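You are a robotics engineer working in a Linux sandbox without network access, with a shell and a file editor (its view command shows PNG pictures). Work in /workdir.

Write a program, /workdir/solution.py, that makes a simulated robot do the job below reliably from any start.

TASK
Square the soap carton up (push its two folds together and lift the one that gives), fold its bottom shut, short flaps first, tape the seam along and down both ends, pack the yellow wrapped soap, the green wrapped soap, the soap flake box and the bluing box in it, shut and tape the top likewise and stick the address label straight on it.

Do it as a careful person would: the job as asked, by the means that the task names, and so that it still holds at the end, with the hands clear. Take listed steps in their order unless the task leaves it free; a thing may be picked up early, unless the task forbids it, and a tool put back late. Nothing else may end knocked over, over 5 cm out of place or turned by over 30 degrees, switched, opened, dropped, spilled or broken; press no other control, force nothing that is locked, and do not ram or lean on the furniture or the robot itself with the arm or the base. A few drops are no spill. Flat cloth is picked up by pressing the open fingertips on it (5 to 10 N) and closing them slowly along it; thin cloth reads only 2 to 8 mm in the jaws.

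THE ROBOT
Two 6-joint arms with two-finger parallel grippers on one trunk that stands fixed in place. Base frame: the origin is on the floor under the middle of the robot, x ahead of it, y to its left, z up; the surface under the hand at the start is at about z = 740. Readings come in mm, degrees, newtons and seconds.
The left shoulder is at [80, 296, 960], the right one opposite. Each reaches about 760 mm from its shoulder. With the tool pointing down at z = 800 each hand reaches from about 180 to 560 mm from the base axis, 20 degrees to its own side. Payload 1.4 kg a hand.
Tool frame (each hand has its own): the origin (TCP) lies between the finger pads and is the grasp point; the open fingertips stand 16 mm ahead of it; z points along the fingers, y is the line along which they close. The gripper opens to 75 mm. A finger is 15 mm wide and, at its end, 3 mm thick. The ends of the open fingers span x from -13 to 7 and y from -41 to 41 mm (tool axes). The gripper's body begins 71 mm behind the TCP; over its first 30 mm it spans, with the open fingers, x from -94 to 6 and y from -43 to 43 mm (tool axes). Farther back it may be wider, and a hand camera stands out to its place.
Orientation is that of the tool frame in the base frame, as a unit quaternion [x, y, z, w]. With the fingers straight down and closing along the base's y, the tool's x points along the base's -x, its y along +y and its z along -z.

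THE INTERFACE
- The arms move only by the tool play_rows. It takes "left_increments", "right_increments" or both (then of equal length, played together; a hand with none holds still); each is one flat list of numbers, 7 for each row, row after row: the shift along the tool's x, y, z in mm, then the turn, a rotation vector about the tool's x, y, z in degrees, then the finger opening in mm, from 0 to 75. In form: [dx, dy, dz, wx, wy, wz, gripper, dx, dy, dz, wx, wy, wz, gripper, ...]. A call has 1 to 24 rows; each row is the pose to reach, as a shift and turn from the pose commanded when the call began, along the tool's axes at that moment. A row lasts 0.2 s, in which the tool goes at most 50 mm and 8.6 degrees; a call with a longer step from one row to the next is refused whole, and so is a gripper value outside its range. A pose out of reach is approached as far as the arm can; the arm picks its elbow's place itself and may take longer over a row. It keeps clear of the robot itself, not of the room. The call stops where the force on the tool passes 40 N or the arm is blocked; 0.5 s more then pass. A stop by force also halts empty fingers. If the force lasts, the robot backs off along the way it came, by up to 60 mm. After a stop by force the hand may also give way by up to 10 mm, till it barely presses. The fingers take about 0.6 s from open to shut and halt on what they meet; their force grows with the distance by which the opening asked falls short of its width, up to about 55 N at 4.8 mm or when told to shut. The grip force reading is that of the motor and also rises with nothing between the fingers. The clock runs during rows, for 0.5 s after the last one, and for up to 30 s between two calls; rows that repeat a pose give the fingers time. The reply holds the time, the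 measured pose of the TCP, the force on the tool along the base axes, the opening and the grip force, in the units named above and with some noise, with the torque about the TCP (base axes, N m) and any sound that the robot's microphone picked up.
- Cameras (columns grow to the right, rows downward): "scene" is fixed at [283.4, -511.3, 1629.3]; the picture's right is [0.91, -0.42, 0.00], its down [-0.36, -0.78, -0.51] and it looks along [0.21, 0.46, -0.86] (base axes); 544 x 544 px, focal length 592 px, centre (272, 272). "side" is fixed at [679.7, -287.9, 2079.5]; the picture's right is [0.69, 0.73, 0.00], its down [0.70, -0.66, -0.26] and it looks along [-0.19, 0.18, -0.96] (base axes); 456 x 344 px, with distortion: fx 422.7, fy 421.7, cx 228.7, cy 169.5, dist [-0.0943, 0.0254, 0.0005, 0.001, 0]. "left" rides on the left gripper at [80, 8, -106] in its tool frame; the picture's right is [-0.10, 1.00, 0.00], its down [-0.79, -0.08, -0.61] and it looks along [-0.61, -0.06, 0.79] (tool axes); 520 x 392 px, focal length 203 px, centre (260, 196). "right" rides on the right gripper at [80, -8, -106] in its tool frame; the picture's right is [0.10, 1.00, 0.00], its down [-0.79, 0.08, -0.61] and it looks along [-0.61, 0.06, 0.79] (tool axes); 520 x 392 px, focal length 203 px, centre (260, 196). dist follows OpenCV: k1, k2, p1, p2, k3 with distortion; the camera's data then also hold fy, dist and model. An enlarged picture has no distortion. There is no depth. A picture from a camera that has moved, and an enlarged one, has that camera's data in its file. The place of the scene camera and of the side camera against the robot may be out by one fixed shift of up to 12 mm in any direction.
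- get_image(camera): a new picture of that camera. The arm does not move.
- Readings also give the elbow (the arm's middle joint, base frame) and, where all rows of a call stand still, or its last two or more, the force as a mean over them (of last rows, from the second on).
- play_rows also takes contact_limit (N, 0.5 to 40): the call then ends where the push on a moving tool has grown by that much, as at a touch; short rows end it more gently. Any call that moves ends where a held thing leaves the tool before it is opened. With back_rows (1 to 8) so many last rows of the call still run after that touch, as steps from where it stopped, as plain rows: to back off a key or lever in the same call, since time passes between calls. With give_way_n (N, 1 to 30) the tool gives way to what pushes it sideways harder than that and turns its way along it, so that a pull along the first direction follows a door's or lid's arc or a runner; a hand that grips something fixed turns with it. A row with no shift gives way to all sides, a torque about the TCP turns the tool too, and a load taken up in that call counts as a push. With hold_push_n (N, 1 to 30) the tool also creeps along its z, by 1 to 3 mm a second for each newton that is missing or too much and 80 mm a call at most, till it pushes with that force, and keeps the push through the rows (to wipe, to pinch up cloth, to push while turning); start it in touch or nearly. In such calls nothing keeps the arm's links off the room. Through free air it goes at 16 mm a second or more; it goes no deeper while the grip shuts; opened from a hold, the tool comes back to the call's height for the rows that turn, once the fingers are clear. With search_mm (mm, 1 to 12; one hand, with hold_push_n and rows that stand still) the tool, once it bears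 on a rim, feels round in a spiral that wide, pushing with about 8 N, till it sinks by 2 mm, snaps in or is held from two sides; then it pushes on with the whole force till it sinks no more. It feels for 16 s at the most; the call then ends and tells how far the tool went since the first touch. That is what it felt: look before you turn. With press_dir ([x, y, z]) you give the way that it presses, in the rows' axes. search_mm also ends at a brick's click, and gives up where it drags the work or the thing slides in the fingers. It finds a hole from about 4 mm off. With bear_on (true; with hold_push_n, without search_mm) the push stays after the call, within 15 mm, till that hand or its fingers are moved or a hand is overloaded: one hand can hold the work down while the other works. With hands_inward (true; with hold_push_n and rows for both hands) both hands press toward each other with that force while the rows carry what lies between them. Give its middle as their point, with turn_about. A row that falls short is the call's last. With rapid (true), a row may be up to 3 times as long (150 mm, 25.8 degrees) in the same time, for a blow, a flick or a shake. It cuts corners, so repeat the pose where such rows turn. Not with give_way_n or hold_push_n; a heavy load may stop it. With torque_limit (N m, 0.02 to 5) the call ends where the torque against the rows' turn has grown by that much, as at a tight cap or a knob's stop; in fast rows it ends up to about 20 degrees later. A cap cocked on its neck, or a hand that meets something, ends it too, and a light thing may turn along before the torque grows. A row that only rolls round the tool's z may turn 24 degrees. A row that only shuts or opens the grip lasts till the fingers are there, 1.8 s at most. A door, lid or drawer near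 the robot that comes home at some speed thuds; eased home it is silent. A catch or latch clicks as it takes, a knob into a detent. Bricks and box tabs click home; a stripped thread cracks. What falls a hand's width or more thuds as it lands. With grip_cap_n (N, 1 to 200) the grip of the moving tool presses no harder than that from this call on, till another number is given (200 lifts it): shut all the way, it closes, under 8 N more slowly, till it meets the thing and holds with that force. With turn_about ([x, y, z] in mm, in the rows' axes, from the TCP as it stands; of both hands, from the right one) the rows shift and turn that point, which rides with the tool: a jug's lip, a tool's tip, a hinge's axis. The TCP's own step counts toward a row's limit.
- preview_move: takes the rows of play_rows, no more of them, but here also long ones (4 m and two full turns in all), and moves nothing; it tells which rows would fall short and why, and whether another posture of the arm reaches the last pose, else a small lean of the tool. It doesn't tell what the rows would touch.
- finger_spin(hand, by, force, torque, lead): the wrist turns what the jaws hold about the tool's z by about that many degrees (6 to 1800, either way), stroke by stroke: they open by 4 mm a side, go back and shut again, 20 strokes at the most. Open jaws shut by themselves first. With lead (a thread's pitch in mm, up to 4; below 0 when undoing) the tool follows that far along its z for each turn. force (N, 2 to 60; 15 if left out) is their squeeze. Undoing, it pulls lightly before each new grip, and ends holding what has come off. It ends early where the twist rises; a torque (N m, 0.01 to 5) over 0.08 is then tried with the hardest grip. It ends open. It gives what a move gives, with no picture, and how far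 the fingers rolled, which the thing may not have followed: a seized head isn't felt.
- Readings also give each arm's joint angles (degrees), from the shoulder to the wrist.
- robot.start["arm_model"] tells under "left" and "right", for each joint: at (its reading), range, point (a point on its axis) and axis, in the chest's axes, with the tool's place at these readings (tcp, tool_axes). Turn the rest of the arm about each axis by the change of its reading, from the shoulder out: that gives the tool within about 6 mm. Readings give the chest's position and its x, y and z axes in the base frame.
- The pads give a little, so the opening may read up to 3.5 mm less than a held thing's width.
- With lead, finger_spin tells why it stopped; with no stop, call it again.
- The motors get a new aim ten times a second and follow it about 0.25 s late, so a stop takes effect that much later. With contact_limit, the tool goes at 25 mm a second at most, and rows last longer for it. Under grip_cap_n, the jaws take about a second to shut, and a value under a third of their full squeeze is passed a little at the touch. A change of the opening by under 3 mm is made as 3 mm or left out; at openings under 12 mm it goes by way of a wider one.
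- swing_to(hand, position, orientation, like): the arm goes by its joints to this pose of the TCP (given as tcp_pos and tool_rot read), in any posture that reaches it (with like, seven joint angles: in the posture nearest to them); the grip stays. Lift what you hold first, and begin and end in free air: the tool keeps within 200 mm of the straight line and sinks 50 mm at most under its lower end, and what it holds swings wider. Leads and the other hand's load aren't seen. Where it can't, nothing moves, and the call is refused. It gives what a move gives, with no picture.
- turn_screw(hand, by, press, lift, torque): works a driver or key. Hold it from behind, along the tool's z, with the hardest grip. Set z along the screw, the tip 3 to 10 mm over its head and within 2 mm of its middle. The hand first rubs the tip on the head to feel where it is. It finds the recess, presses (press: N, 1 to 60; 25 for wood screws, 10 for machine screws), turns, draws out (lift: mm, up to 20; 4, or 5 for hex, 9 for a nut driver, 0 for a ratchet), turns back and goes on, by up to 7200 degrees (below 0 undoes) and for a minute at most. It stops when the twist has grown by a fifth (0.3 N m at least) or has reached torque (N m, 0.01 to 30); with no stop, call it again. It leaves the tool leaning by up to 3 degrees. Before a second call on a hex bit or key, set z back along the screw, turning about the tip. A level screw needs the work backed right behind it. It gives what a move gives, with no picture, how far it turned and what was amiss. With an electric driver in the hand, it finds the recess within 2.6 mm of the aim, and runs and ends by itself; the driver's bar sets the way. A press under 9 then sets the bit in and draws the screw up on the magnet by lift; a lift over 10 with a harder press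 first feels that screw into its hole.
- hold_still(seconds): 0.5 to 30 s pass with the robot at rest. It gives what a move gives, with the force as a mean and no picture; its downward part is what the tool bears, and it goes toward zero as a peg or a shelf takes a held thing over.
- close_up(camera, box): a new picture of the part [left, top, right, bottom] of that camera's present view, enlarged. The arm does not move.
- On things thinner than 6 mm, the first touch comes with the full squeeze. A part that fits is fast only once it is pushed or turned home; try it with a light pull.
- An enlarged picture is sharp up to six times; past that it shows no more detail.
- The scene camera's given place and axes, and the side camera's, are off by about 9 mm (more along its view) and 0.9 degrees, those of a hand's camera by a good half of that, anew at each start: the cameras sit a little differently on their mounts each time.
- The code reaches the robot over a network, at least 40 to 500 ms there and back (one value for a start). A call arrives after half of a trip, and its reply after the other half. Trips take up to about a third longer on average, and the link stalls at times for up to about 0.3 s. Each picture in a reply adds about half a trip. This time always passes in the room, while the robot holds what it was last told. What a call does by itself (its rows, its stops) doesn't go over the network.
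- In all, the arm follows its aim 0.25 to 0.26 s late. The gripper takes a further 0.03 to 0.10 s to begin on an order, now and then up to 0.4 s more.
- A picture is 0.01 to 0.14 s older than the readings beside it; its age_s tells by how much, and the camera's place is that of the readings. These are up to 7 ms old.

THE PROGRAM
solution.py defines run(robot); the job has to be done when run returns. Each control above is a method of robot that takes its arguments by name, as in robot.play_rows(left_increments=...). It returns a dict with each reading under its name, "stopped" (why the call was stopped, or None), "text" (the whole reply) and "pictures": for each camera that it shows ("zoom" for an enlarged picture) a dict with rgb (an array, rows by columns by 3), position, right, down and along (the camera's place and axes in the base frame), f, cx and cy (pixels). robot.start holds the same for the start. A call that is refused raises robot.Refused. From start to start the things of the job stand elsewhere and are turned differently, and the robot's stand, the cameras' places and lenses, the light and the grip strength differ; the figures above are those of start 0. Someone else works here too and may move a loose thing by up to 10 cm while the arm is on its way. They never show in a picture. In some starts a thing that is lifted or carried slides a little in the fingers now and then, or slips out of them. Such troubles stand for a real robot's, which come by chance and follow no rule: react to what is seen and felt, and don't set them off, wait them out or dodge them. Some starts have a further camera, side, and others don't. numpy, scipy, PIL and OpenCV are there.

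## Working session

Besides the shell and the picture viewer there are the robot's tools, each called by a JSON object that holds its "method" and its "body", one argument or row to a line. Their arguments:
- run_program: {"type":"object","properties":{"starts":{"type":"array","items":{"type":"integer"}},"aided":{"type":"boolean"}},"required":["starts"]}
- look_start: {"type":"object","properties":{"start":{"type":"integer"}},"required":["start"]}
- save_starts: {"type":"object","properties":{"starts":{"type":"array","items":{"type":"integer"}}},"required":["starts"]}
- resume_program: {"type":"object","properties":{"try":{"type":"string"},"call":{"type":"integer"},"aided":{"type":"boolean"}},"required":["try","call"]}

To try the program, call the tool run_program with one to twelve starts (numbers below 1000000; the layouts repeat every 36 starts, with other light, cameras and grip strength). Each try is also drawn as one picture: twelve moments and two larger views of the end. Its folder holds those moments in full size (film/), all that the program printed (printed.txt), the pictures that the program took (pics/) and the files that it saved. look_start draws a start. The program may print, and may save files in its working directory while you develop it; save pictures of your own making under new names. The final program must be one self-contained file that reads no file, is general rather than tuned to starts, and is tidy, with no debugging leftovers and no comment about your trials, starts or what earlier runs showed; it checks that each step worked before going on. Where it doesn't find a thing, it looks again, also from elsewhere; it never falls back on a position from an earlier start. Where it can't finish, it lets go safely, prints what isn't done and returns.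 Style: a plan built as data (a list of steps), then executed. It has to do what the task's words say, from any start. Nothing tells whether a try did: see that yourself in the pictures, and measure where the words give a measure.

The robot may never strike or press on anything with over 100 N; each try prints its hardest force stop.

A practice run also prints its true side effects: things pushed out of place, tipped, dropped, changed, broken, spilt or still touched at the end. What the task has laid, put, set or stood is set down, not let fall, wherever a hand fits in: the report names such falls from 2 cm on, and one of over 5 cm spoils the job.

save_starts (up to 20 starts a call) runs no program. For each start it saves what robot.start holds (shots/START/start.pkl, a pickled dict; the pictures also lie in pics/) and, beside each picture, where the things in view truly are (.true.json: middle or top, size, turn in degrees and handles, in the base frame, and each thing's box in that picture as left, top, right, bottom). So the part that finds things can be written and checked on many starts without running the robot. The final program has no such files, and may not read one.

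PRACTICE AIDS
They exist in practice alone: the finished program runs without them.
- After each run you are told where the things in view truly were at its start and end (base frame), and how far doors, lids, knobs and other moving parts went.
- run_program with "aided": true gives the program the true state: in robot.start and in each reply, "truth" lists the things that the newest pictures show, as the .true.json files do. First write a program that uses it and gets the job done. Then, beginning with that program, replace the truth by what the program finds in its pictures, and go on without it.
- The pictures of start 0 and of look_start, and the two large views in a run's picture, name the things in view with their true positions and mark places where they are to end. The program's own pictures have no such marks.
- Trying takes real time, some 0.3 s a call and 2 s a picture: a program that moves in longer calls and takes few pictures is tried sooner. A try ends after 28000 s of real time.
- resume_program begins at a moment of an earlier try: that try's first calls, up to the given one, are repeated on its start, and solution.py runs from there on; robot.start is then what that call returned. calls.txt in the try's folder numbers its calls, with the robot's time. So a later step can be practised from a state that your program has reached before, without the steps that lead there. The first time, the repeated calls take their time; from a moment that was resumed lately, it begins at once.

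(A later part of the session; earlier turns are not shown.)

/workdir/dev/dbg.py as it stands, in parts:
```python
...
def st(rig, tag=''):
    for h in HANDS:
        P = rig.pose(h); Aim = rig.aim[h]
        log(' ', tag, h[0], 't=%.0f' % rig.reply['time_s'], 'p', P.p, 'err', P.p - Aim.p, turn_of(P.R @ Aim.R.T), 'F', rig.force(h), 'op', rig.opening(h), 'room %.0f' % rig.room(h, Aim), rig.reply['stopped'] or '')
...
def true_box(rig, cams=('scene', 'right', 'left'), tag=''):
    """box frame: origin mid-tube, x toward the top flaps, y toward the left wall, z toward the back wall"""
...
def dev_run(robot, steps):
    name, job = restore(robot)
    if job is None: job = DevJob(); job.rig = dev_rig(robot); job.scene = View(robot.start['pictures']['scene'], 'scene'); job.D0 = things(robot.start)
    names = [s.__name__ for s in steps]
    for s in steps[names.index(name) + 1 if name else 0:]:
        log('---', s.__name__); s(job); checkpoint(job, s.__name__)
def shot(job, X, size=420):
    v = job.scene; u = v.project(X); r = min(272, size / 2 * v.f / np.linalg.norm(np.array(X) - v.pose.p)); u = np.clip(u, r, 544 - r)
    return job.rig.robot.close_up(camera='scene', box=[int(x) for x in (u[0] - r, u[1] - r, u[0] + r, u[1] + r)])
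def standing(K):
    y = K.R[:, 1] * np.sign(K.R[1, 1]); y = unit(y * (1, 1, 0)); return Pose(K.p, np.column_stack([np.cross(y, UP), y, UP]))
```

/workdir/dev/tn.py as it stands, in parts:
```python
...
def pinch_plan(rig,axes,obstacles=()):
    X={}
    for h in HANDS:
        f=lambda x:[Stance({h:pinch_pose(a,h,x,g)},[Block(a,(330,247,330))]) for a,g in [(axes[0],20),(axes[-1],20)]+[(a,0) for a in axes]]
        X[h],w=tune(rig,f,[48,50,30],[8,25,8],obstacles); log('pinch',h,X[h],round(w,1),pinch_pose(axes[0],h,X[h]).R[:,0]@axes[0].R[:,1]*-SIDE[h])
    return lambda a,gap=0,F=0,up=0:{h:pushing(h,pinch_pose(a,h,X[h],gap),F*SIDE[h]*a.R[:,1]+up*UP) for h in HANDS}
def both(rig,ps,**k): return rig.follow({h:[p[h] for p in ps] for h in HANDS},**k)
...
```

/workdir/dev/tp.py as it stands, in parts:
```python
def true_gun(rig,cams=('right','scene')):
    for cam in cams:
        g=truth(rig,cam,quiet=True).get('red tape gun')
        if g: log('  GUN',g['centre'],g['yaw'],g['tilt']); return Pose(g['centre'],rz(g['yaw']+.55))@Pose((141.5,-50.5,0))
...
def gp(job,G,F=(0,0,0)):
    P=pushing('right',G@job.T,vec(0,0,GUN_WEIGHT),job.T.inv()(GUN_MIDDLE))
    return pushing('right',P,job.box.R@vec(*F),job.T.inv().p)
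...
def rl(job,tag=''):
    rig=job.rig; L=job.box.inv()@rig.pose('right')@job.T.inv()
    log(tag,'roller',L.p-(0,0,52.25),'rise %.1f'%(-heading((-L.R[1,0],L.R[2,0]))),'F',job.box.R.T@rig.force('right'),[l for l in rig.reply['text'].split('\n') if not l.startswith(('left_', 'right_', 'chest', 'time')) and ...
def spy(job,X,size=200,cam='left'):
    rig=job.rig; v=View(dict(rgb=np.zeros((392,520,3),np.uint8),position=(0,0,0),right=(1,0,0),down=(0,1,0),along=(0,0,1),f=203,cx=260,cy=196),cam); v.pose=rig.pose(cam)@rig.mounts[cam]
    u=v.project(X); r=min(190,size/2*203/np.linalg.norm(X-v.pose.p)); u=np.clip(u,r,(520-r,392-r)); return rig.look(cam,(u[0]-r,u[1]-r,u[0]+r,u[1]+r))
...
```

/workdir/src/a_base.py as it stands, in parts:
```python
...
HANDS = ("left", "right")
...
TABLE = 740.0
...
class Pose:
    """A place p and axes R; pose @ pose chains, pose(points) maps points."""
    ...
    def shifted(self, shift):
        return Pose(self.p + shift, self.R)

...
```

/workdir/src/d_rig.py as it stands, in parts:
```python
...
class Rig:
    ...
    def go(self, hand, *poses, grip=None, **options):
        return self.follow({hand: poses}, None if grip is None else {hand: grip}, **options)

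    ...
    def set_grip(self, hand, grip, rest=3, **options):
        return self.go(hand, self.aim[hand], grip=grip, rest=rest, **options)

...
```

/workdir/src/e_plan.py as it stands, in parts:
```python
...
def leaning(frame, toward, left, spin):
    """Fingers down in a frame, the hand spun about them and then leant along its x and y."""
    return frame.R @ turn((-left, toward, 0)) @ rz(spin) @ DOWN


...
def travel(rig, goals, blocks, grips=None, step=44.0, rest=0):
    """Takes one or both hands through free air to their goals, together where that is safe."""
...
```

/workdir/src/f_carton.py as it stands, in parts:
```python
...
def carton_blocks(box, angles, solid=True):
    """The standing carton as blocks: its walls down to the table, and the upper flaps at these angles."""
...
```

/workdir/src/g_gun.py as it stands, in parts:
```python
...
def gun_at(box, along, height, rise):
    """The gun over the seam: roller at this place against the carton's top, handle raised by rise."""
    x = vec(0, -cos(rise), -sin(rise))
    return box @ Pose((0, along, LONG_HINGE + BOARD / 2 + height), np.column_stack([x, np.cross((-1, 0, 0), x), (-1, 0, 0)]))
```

{"method": "resume_program", "body": {
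  "try": "049_start0",
  "call": 69,
  "aided": true
}}

```text
start 0: the program ran to its end; ended at 274 s after 76 calls; force stops 0; side effects: soap carton back bottom is still touched; parcel gun is still touched; picture: runs/050_start0/film.png
truly, at the start (base frame, mm): soap carton middle [400.0, -65.0, 742.0], turned -90.0 degrees; wrapped soap middle [345.0, 318.0, 759.0], turned -5.0 degrees; soap carton inside top [355.0, -65.0, 828.0], turned -90.0 degrees; wrapped soap middle [252.0, 228.0, 759.0], turned -19.0 degrees; soap flake box middle [425.0, 140.0, 759.0], turned 0.0 degrees; bluing box middle [449.0, 272.0, 756.0], turned -96.0 degrees; address label middle [545.0, 195.0, 815.0], turned -90.0 degrees; soap carton left bottom flap middle [310.0, -30.0, 749.0], turned to 0.0 degrees (shut 90.0, open 0.0); soap carton front bottom flap middle [306.0, -65.0, 742.0], turned to 0.0 degrees (shut 90.0, open 0.0); soap carton left wall middle [400.0, -30.0, 749.0], turned to 2.0 degrees (shut 90.0, open 0.0); soap carton left top flap middle [490.0, -30.0, 749.0], turned to 0.0 degrees (shut 90.0, open 0.0); soap carton back bottom flap middle [306.0, -235.0, 752.0], turned to 0.0 degrees (shut 90.0, open 0.0); soap carton front top flap middle [494.0, -65.0, 742.0], turned to 0.0 degrees (shut 90.0, open 0.0); soap carton back wall middle [400.0, -235.0, 752.0], turned to 178.0 degrees (shut 90.0, open 0.0); soap carton right bottom flap middle [310.0, -270.0, 745.0], turned to -0.0 degrees (shut 90.0, open 0.0); label feeder middle [571.0, 195.0, 777.0], turned -90.0 degrees
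truly, at the end (base frame, mm): soap carton middle [339.0, -225.0, 876.0], turned -57.0 degrees; wrapped soap middle [345.0, 318.0, 759.0], turned -5.0 degrees; soap carton inside top [412.0, -178.0, 921.0], turned -57.0 degrees; wrapped soap middle [252.0, 228.0, 759.0], turned -19.0 degrees; soap flake box middle [425.0, 140.0, 759.0], turned 0.0 degrees; bluing box middle [449.0, 272.0, 756.0], turned -96.0 degrees; address label middle [545.0, 195.0, 815.0], turned -90.0 degrees; red tape gun middle [279.0, 23.0, 1079.0], turned -55.0 degrees; soap carton back bottom flap middle [450.0, -156.0, 927.0], turned to 90.2 degrees (shut 90.0, open 0.0); soap carton left bottom flap middle [370.0, -113.0, 923.0], turned to 90.0 degrees (shut 90.0, open 0.0); soap carton back wall middle [486.0, -132.0, 876.0], turned to 90.8 degrees (shut 90.0, open 0.0); soap carton left wall middle [347.0, -76.0, 876.0], turned to 89.2 degrees (shut 90.0, open 0.0); soap carton front bottom flap middle [376.0, -201.0, 927.0], turned to 90.2 degrees (shut 90.0, open 0.0); soap carton right bottom flap middle [456.0, -244.0, 923.0], turned to 90.0 degrees (shut 90.0, open 0.0); soap carton back top flap middle [485.0, -133.0, 783.0], turned to 2.4 degrees (shut 90.0, open 0.0); soap carton left top flap middle [346.0, -76.0, 787.0], turned to -0.0 degrees (shut 90.0, open 0.0)
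truly, parts that move: soap carton left bottom flap turns from 90 (shut) to 0 (open) degrees: 0 at the start, 0 to 90.1 on the way, 90 at the end; soap carton front bottom flap turns from 90 (shut) to 0 (open) degrees: 0 at the start, -1.4 to 90.3 on the way, 90.2 at the end; soap carton left wall turns from 90 (shut) to 0 (open) degrees: 2 at the start, 2 to 89.2 on the way, 89.2 at the end; soap carton left top flap turns from 90 (shut) to 0 (open) degrees: 0 at the start, 0 to 0 on the way, -0 at the end; soap carton back bottom flap turns from 90 (shut) to 0 (open) degrees: 0 at the start, -1.4 to 90.3 on the way, 90.2 at the end; soap carton front top flap turns from 90 (shut) to 0 (open) degrees: 0 at the start, 0 to 1.1 on the way, 0.8 at the end; soap carton back wall turns from 90 (shut) to 0 (open) degrees: 178 at the start, 90.8 to 178 on the way, 90.8 at the end; soap carton right bottom flap turns from 90 (shut) to 0 (open) degrees: -0 at the start, -0 to 90.1 on the way, 90 at the end
```

```bash
cd /workdir && N=40 ./last 3 600 'zoom' 3 | cut -c1-180; grep hold runs/050_start0/calls.txt | tail -6
```

```text
17:23:45
runs/050_start0
CHECKPOINT s_long t=187.70
--- s_press
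straddle [80.  38.2] 1.1160686735997845
  BOX half [ 420.8 -179.   876. ] top [   0.    0. -100.] left [-54.  84.   0.] walls 89.2 {'bbf': 61.2, 'fbf': 61.9, 'lbf': 88.5, 'rbf': 88.5}
  BOX pressed [ 420.8 -179.   876. ] top [   0.    0. -100.] left [-54.  84.   0.] walls 89.2 {'bbf': 89.8, 'fbf': 90.3, 'lbf': 90.1, 'rbf': 90.1}
   l t=200 p [ 371.9 -103.5  942.6] err [ 34.8 -45.6  70.5] [-13.2 -10.7  -0.4] F [-0.2  1.4 15.9] op 54.4 room 47 
   r t=200 p [ 380.2 -574.5  837.7] err [-0.2 -2.5  2.7] [-0.3  0.  -0.1] F [ 1.  -0.7 -0.8] op 51.8 room 27 
CHECKPOINT s_press t=201.90
--- s_take
  GUN [427.3, -497.3, 769.0] 44.0 0
  at l t=216 p [ 371.9 -103.5  942.6] err [ 34.8 -45.6  70.5] [-13.2 -10.7  -0.4] F [ 0.3  1.2 14.7] op 54.4 room 47 
  at r t=216 p [ 412.6 -533.9  765.1] err [-1.1  0.5  1.8] [ 0.3 -0.2 -0.2] F [ 0.7 -2.4  0.7] op 51.8 room 19 
T [-177.3   34.5   -4.5] [-0.3  0.1  0.2]
ready roller [   2.  -164.9  -39.5] rise 86.1 mid [ 533.  -351.3 1033.4] true [528.9, -355.3, 1030.0] 91 F [ 2.6 -4.3 -3. ] box [ 0.3 -0.3  0. ] {'bbf': 90.0, 'fbf': 90.3, 'lbf': 9
CHECKPOINT s_take t=229.70
--- s_first
wall roller [   1.1 -132.   -50. ] rise 86.5 F [ 1.4 -8.6 -3.3] ['heard: rip']
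up roller [   2.4 -131.7  -21. ] rise 85.9 F [-1.1 -6.  -8.5] ['heard: rip']
over roller [ -6.5 -85.5  14.4] rise 93.4 F [-1.8  2.5 -7.6] ['heard: rip, rip']
back roller [   2.2 -109.9   21.8] rise 86.2 F [ 0.3 -1.2 -4. ] []
down roller [   4.2 -101.1   13. ] rise 87.5 F [ 1.9 -3.2  4.7] []
mid roller [  1.9 -22.6  12.8] rise 90.4 F [ 2.5 -3.5  2.6] ['heard: rip']
  BOX  [ 420.2 -179.7  876. ] top [   0.    0. -100.] left [-54.  84.   0.] walls 89.2 {'bbf': 90.3, 'fbf': 90.3, 'lbf': 90.1, 'rbf': 90.1}
CHECKPOINT s_first t=245.80
--- s_second
hold [ 62.4  45.2  44.6 -58.6] 0.0
  hold l t=254 p [451.5 -83.8 936.9] err [ -0.8 -12.5  56.9] [-8.8 -1.5 -2. ] F [ 1.9  0.3 10.3] op 0.0 room 20 
  hold r t=254 p [ 456.1 -224.9 1118.1] err [ 2.3 -0.9 10. ] [ 0.7 -1.5 -0.9] F [ 2.6 -1.9  1. ] op 21.8 room 43 
end roller [  0.9 109.6  12.9] rise 47.5 F [-2.6 -4.1 -1. ] ['heard: rip, rip, rip']
  BOX  [ 420.2 -179.7  876. ] top [   0.    0. -100.] left [-54.  84.   0.] walls 89.2 {'bbf': 90.2, 'fbf': 90.3, 'lbf': 90.1, 'rbf': 90.1}
drop roller [ -4.7 149.3  -8.8] rise 44.1 F [-2.3 -3.2 -4.9] []
level roller [  1.7 142.2  -8.1] rise 42.7 F [ 1.4  1.6 -2.3] []
wall roller [ -2.2 130.1  -4.5] rise 40.7 F [ 1.3  7.5 -4.9] ['heard: rip']
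  BOX  [ 420.2 -179.7  876. ] top [   0.    0. -100.] left [-54.  84.   0.] walls 89.2 {'bbf': 90.2, 'fbf': 90.3, 'lbf': 90.0, 'rbf': 90.0}
down roller [ -1.5 131.1 -40.6] rise 41.0 F [-0.5  4.8 -1.1] ['heard: rip']
  BOX  [ 420.5 -179.5  876. ] top [   0.    0. -100.] left [-55.  84.   0.] walls 89.2 {'bbf': 90.2, 'fbf': 90.3, 'lbf': 90.0, 'rbf': 90.0}
STOP ['right hand out of reach, approached as far as the arm can: row 8 (row 8: the arm would meet the other arm; short by 8.0 mm and 1.0 degrees)']
cut roller [  2.7 187.3  12.4] rise 50.3 F [ 0.8 -0.5 -6.1] ['right hand out of reach, approached as far as the arm can: row 8 (row 8: the arm would meet the other arm; short by 8.
  BOX  [ 422.7 -177.8  876. ] top [   0.    0. -100.] left [-55.  84.   0.] walls 89.2 {'bbf': 90.2, 'btf': 2.4, 'fbf': 90.2, 'lbf': 90.0, 'rbf': 90.0}
CHECKPOINT s_second t=274.20
95 180.3 s hold_still
100 187.7 s hold_still
107 201.9 s hold_still
120 229.7 s hold_still
129 245.8 s hold_still
145 274.2 s hold_still
```

View /workdir/dev/t.png

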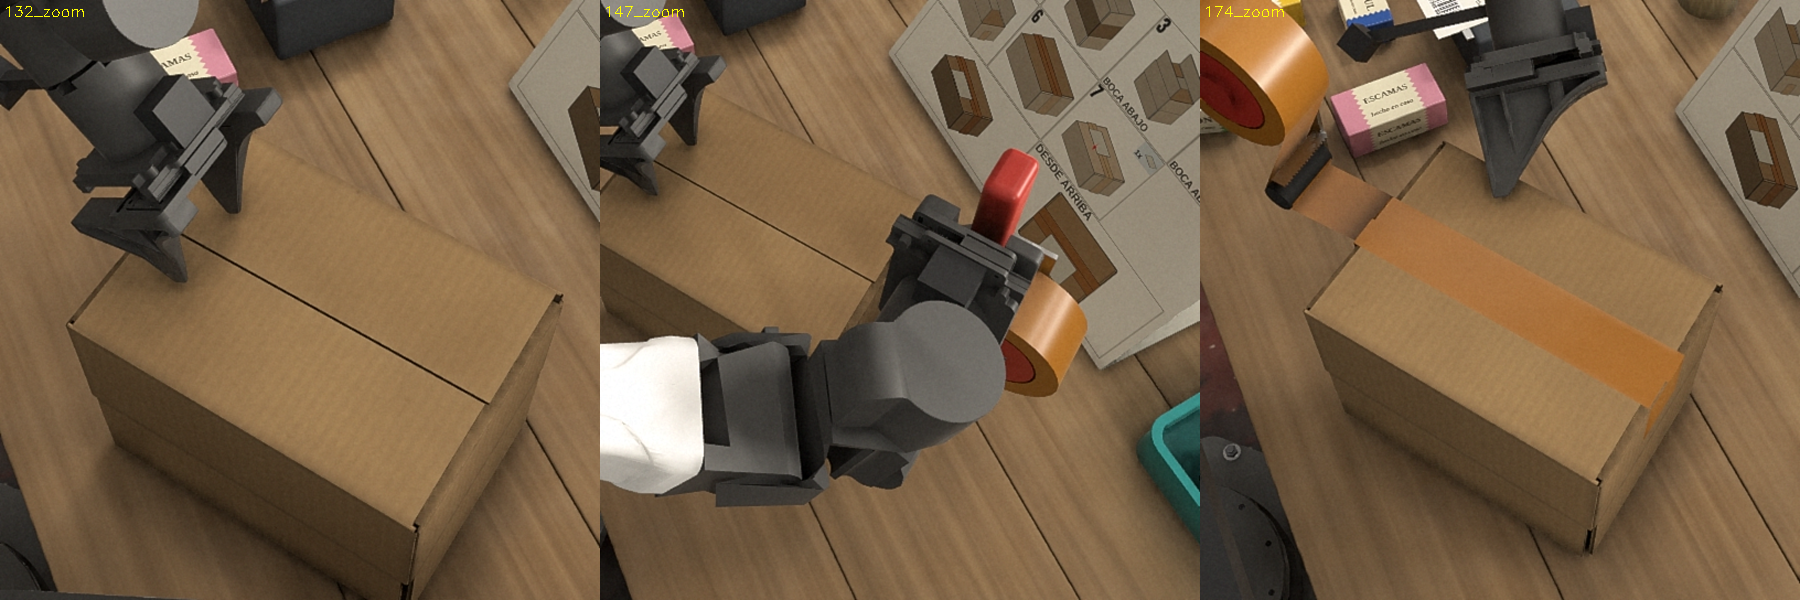

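```bash
cd /workdir
cat >> dev/tn.py <<'EOF'
def flip2(job,box):
    rig=job.rig; w=-14; A=box@Pose((w,0,-40))
    at=lambda x,z: Pose((*box((x,0,0))[:2],TABLE+z),box.R)
    keys=[A,at(w+22,122),at(w+55,142),at(w+58,160),at(-60,160),at(-30,134),at(-w-8,104),at(-w,92)]
    P=pinch_plan(rig,keys)
    travel(rig,P(A,22),carton_blocks(box,dict(far=90,near=90)),{h:0 for h in HANDS})
    both(rig,[P(A,2),P(A,0,4)],step=8,rest=1); st(rig,'pinch')
    both(rig,[P(k,0,4,.7) for k in keys[1:4]],step=10,rest=6); true_box(rig,tag='swung'); shot(job,box.p,500)
    both(rig,[P(keys[4],0,4,.7)],step=15,rest=3); true_box(rig,tag='back')
    both(rig,[P(k,0,4,.3) for k in keys[5:]],step=8,rest=1); true_box(rig,tag='down')
    both(rig,[P(keys[-1],22)],step=12,rest=1); K,D=true_box(rig,tag='free'); shot(job,box.p,500); job.box=standing(K)
EOF
cat >> dev/tp.py <<'EOF'
def lay_gun(job,blocks):
    rig=job.rig; G=job.G
    travel(rig,{'right':gp(job,G.shifted((0,0,50)))},blocks)
    rig.go('right',gp(job,G.shifted((0,0,8))),(G@job.T).shifted((0,0,-1)),step=10,rest=1); st(rig,'laid')
    rig.set_grip('right',52); rig.held['right']=np.zeros((0,4)); P=G@job.T; rig.go('right',P.shifted(-70*P.R[:,2]),step=25); job.G=true_gun(rig)
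EOF
cat > dev/e36.py <<'EOF'
def s_second(job): pass
def s_lay(job):
    rig=job.rig; box=job.box; A=lambda y,h,r,F=(0,0,0): gp(job,gun_at(box,y,h-3,r),F); blocks=carton_blocks(box,dict(far=90,near=90))
    rig.go('right',A(160,65,80),step=25); rl(job,'cut')
    rig.go('right',A(60,70,90),step=35); rl(job,'cut')
    travel(rig,{'left':Pose(box((20,215,-20)),leaning(box,0,72,-90))},blocks,{'left':75},rest=1); spy(job,box((0,123,20)),160)
    lay_gun(job,blocks)
def s_flip2(job): flip2(job,standing(true_box(job.rig)[0]))
def run(robot): dev_run(robot,[s_second,s_lay,s_flip2])
EOF
./mk dev/fl2.py dev/tp.py dev/tn.py dev/e36.py
```

```text
17:32:58
```

{"method": "resume_program", "body": {
  "try": "050_start0",
  "call": 145,
  "aided": true
}}

```text
start 0: the program crashed; ended at 303 s after 13 calls; force stops 0; side effects: none; picture: runs/051_start0/film.png
truly, at the start (base frame, mm): soap carton middle [400.0, -65.0, 742.0], turned -90.0 degrees; wrapped soap middle [345.0, 318.0, 759.0], turned -5.0 degrees; soap carton inside top [355.0, -65.0, 828.0], turned -90.0 degrees; wrapped soap middle [252.0, 228.0, 759.0], turned -19.0 degrees; soap flake box middle [425.0, 140.0, 759.0], turned 0.0 degrees; bluing box middle [449.0, 272.0, 756.0], turned -96.0 degrees; address label middle [545.0, 195.0, 815.0], turned -90.0 degrees; soap carton left bottom flap middle [310.0, -30.0, 749.0], turned to 0.0 degrees (shut 90.0, open 0.0); soap carton front bottom flap middle [306.0, -65.0, 742.0], turned to 0.0 degrees (shut 90.0, open 0.0); soap carton left wall middle [400.0, -30.0, 749.0], turned to 2.0 degrees (shut 90.0, open 0.0); soap carton left top flap middle [490.0, -30.0, 749.0], turned to 0.0 degrees (shut 90.0, open 0.0); soap carton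 back bottom flap middle [306.0, -235.0, 752.0], turned to 0.0 degrees (shut 90.0, open 0.0); soap carton front top flap middle [494.0, -65.0, 742.0], turned to 0.0 degrees (shut 90.0, open 0.0); soap carton back wall middle [400.0, -235.0, 752.0], turned to 178.0 degrees (shut 90.0, open 0.0); soap carton right bottom flap middle [310.0, -270.0, 745.0], turned to -0.0 degrees (shut 90.0, open 0.0); label feeder middle [571.0, 195.0, 777.0], turned -90.0 degrees
truly, at the end (base frame, mm): soap carton middle [478.0, -160.0, 915.0], turned -7.0 degrees; wrapped soap middle [345.0, 318.0, 759.0], turned -5.0 degrees; soap carton inside top [483.0, -116.0, 829.0], turned -7.0 degrees; wrapped soap middle [252.0, 228.0, 759.0], turned -19.0 degrees; soap flake box middle [425.0, 140.0, 759.0], turned 0.0 degrees; bluing box middle [449.0, 272.0, 756.0], turned -96.0 degrees; address label middle [545.0, 195.0, 815.0], turned -90.0 degrees; red tape gun middle [416.0, -480.0, 769.0], turned 43.0 degrees; soap carton left bottom flap middle [406.0, -105.0, 829.0], turned to 90.0 degrees (shut 90.0, open 0.0); soap carton left wall middle [358.0, -146.0, 828.0], turned to 89.2 degrees (shut 90.0, open 0.0); soap carton back bottom flap middle [486.0, -110.0, 785.0], turned to 90.2 degrees (shut 90.0, open 0.0); soap carton front bottom flap middle [484.0, -110.0, 872.0], turned to 90.2 degrees (shut 90.0, open 0.0); soap carton back wall middle [480.0, -160.0, 742.0], turned to 90.8 degrees (shut 90.0, open 0.0); soap carton left top flap middle [347.0, -235.0, 828.0], turned to -0.5 degrees (shut 90.0, open 0.0); soap carton back top flap middle [469.0, -254.0, 743.0], turned to 1.0 degrees (shut 90.0, open 0.0); soap carton front top flap middle [467.0, -253.0, 915.0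], turned to 0.6 degrees (shut 90.0, open 0.0)
truly, parts that move: soap carton left bottom flap turns from 90 (shut) to 0 (open) degrees: 0 at the start, 0 to 90.1 on the way, 90 at the end; soap carton front bottom flap turns from 90 (shut) to 0 (open) degrees: 0 at the start, -0.2 to 90.3 on the way, 90.2 at the end; soap carton left wall turns from 90 (shut) to 0 (open) degrees: 2 at the start, 2 to 89.2 on the way, 89.2 at the end; soap carton left top flap turns from 90 (shut) to 0 (open) degrees: 0 at the start, -0.5 to 0 on the way, -0.5 at the end; soap carton back bottom flap turns from 90 (shut) to 0 (open) degrees: 0 at the start, -1.4 to 90.3 on the way, 90.2 at the end; soap carton front top flap turns from 90 (shut) to 0 (open) degrees: 0 at the start, 0 to 1.1 on the way, 0.6 at the end; soap carton back wall turns from 90 (shut) to 0 (open) degrees: 178 at the start, 90.8 to 178 on the way, 90.8 at the end; soap carton right bottom flap turns from 90 (shut) to 0 (open) degrees: -0 at the start, -0 to 90.1 on the way, 90 at the end
Traceback (most recent call last):
  File "solution.py", line 1112, in run
    def run(robot): dev_run(robot,[s_second,s_lay,s_flip2])
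                    ~~~~~~~^^^^^^^^^^^^^^^^^^^^^^^^^^^^^^^^
  File "solution.py", line 973, in dev_run
    log('---', s.__name__); s(job); checkpoint(job, s.__name__)
                            ~^^^^^
  File "solution.py", line 1111, in s_flip2
    def s_flip2(job): flip2(job,standing(true_box(job.rig)[0]))
                      ~~~~~^^^^^^^^^^^^^^^^^^^^^^^^^^^^^^^^^^^^
  File "solution.py", line 1098, in flip2
    travel(rig,P(A,22),carton_blocks(box,dict(far=90,near=90)),{h:0 for h in HANDS})
    ~~~~~~^^^^^^^^^^^^^^^^^^^^^^^^^^^^^^^^^^^^^^^^^^^^^^^^^^^^^^^^^^^^^^^^^^^^^^^^^^
  File "solution.py", line 770, in travel
    rows[hand] = row_joints(hand, spaces[hand].way(at[hand], ends[hand]), step)
                                  ~~~~~~~~~~~~~~~~^^^^^^^^^^^^^^^^^^^^^^
  File "solution.py", line 727, in way
    raise Trouble(f"no free way for the {self.hand} hand")
<run_path>.Trouble: no free way for the left hand
```

```bash
cd /workdir && N=40 ./last 3 500 'zoom' 3 | cut -c1-180; grep hold runs/051_start0/calls.txt | tail -2
```

```text
17:37:53
runs/051_start0
RESTORED s_second /workdir/dev/ck/274.20_444_278.pkl 0.6
--- s_lay
cut roller [  9.2 162.   89.8] rise 82.2 F [-0.   0.7 -6.8] ['heard: snap']
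cut roller [ 4.  59.3 86.3] rise 92.1 F [-2.3  0.5 -6.6] []
  laid l t=297 p [318.1  33.3 810.8] err [ -3.3  20.6 -45.2] [9.  0.6 1.8] F [ 1.6 -0.3 -0.6] op 75.1 room 9 
  laid r t=297 p [ 418.3 -518.8  764.3] err [ 5.3 15.   0.8] [ 2.6 -1.3 -0.3] F [ 0.  -1.5  5.6] op 21.8 room 19 
  GUN [429.1, -479.3, 769.0] 43.0 0
CHECKPOINT s_lay t=302.50
--- s_flip2
  BOX  [ 488.9 -159.3  828.3] top [-12. -99.   0.] left [-99.  12.   0.] walls 89.2 {'bbf': 90.2, 'fbf': 90.2, 'lbf': 90.0}
pinch left [37.7 16.2 31.5] 6.3 0.31975357055821524
pinch right [ 88.7  59.5 -23.4] 101.1 -0.3962474149030445
145 274.2 s hold_still
157 302.5 s hold_still
```

View /workdir/dev/t.png

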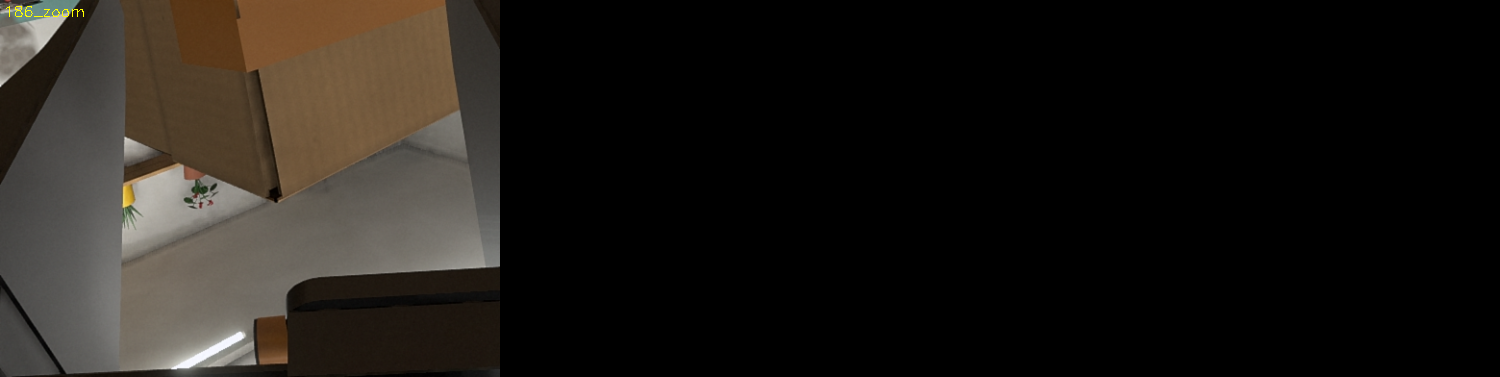

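```bash
cd /workdir && wc -l src/*.py dev/*.py | tail -80
```

```text
   234 src/c_calib.py
   157 src/d_rig.py
   174 src/e_plan.py
    52 src/f_carton.py
    20 src/g_gun.py
    80 dev/ba.py
    20 dev/ba2.py
    62 dev/ba3.py
    19 dev/c1.py
   124 dev/dbg.py
    14 dev/e1.py
    18 dev/e10.py
    16 dev/e11.py
    18 dev/e12.py
    36 dev/e13.py
    12 dev/e14.py
    17 dev/e15.py
    15 dev/e16.py
    21 dev/e17.py
     9 dev/e18.py
    30 dev/e19.py
     9 dev/e2.py
    37 dev/e20.py
     6 dev/e21.py
    46 dev/e22.py
    25 dev/e23.py
    28 dev/e24.py
    16 dev/e25.py
    27 dev/e26.py
     6 dev/e27.py
    14 dev/e28.py
    13 dev/e29.py
    23 dev/e3.py
    18 dev/e30.py
    20 dev/e31.py
     5 dev/e32.py
    19 dev/e33.py
    15 dev/e34.py
    28 dev/e35.py
     9 dev/e36.py
     7 dev/e4.py
    19 dev/e5.py
     8 dev/e6.py
     8 dev/e7.py
    24 dev/e8.py
    28 dev/e9.py
    24 dev/f1.py
    59 dev/fl.py
    30 dev/fl2.py
    16 dev/g1.py
     7 dev/g2.py
    13 dev/g3.py
    16 dev/g4.py
    14 dev/g5.py
    16 dev/g6.py
    85 dev/k.py
    23 dev/k2.py
    20 dev/k3.py
    24 dev/k4.py
     8 dev/k5.py
    22 dev/kin.py
    19 dev/lib.py
    63 dev/lib0.py
    25 dev/map.py
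    14 dev/mont.py
    13 dev/o1.py
     5 dev/o2.py
     4 dev/o3.py
    20 dev/p1.py
     7 dev/p2.py
     7 dev/p3.py
    14 dev/p4.py
    22 dev/p5.py
    35 dev/sq.py
    15 dev/tile.py
    26 dev/tips.py
    34 dev/tn.py
    61 dev/tp.py
    22 dev/truth.py
  2606 total
```

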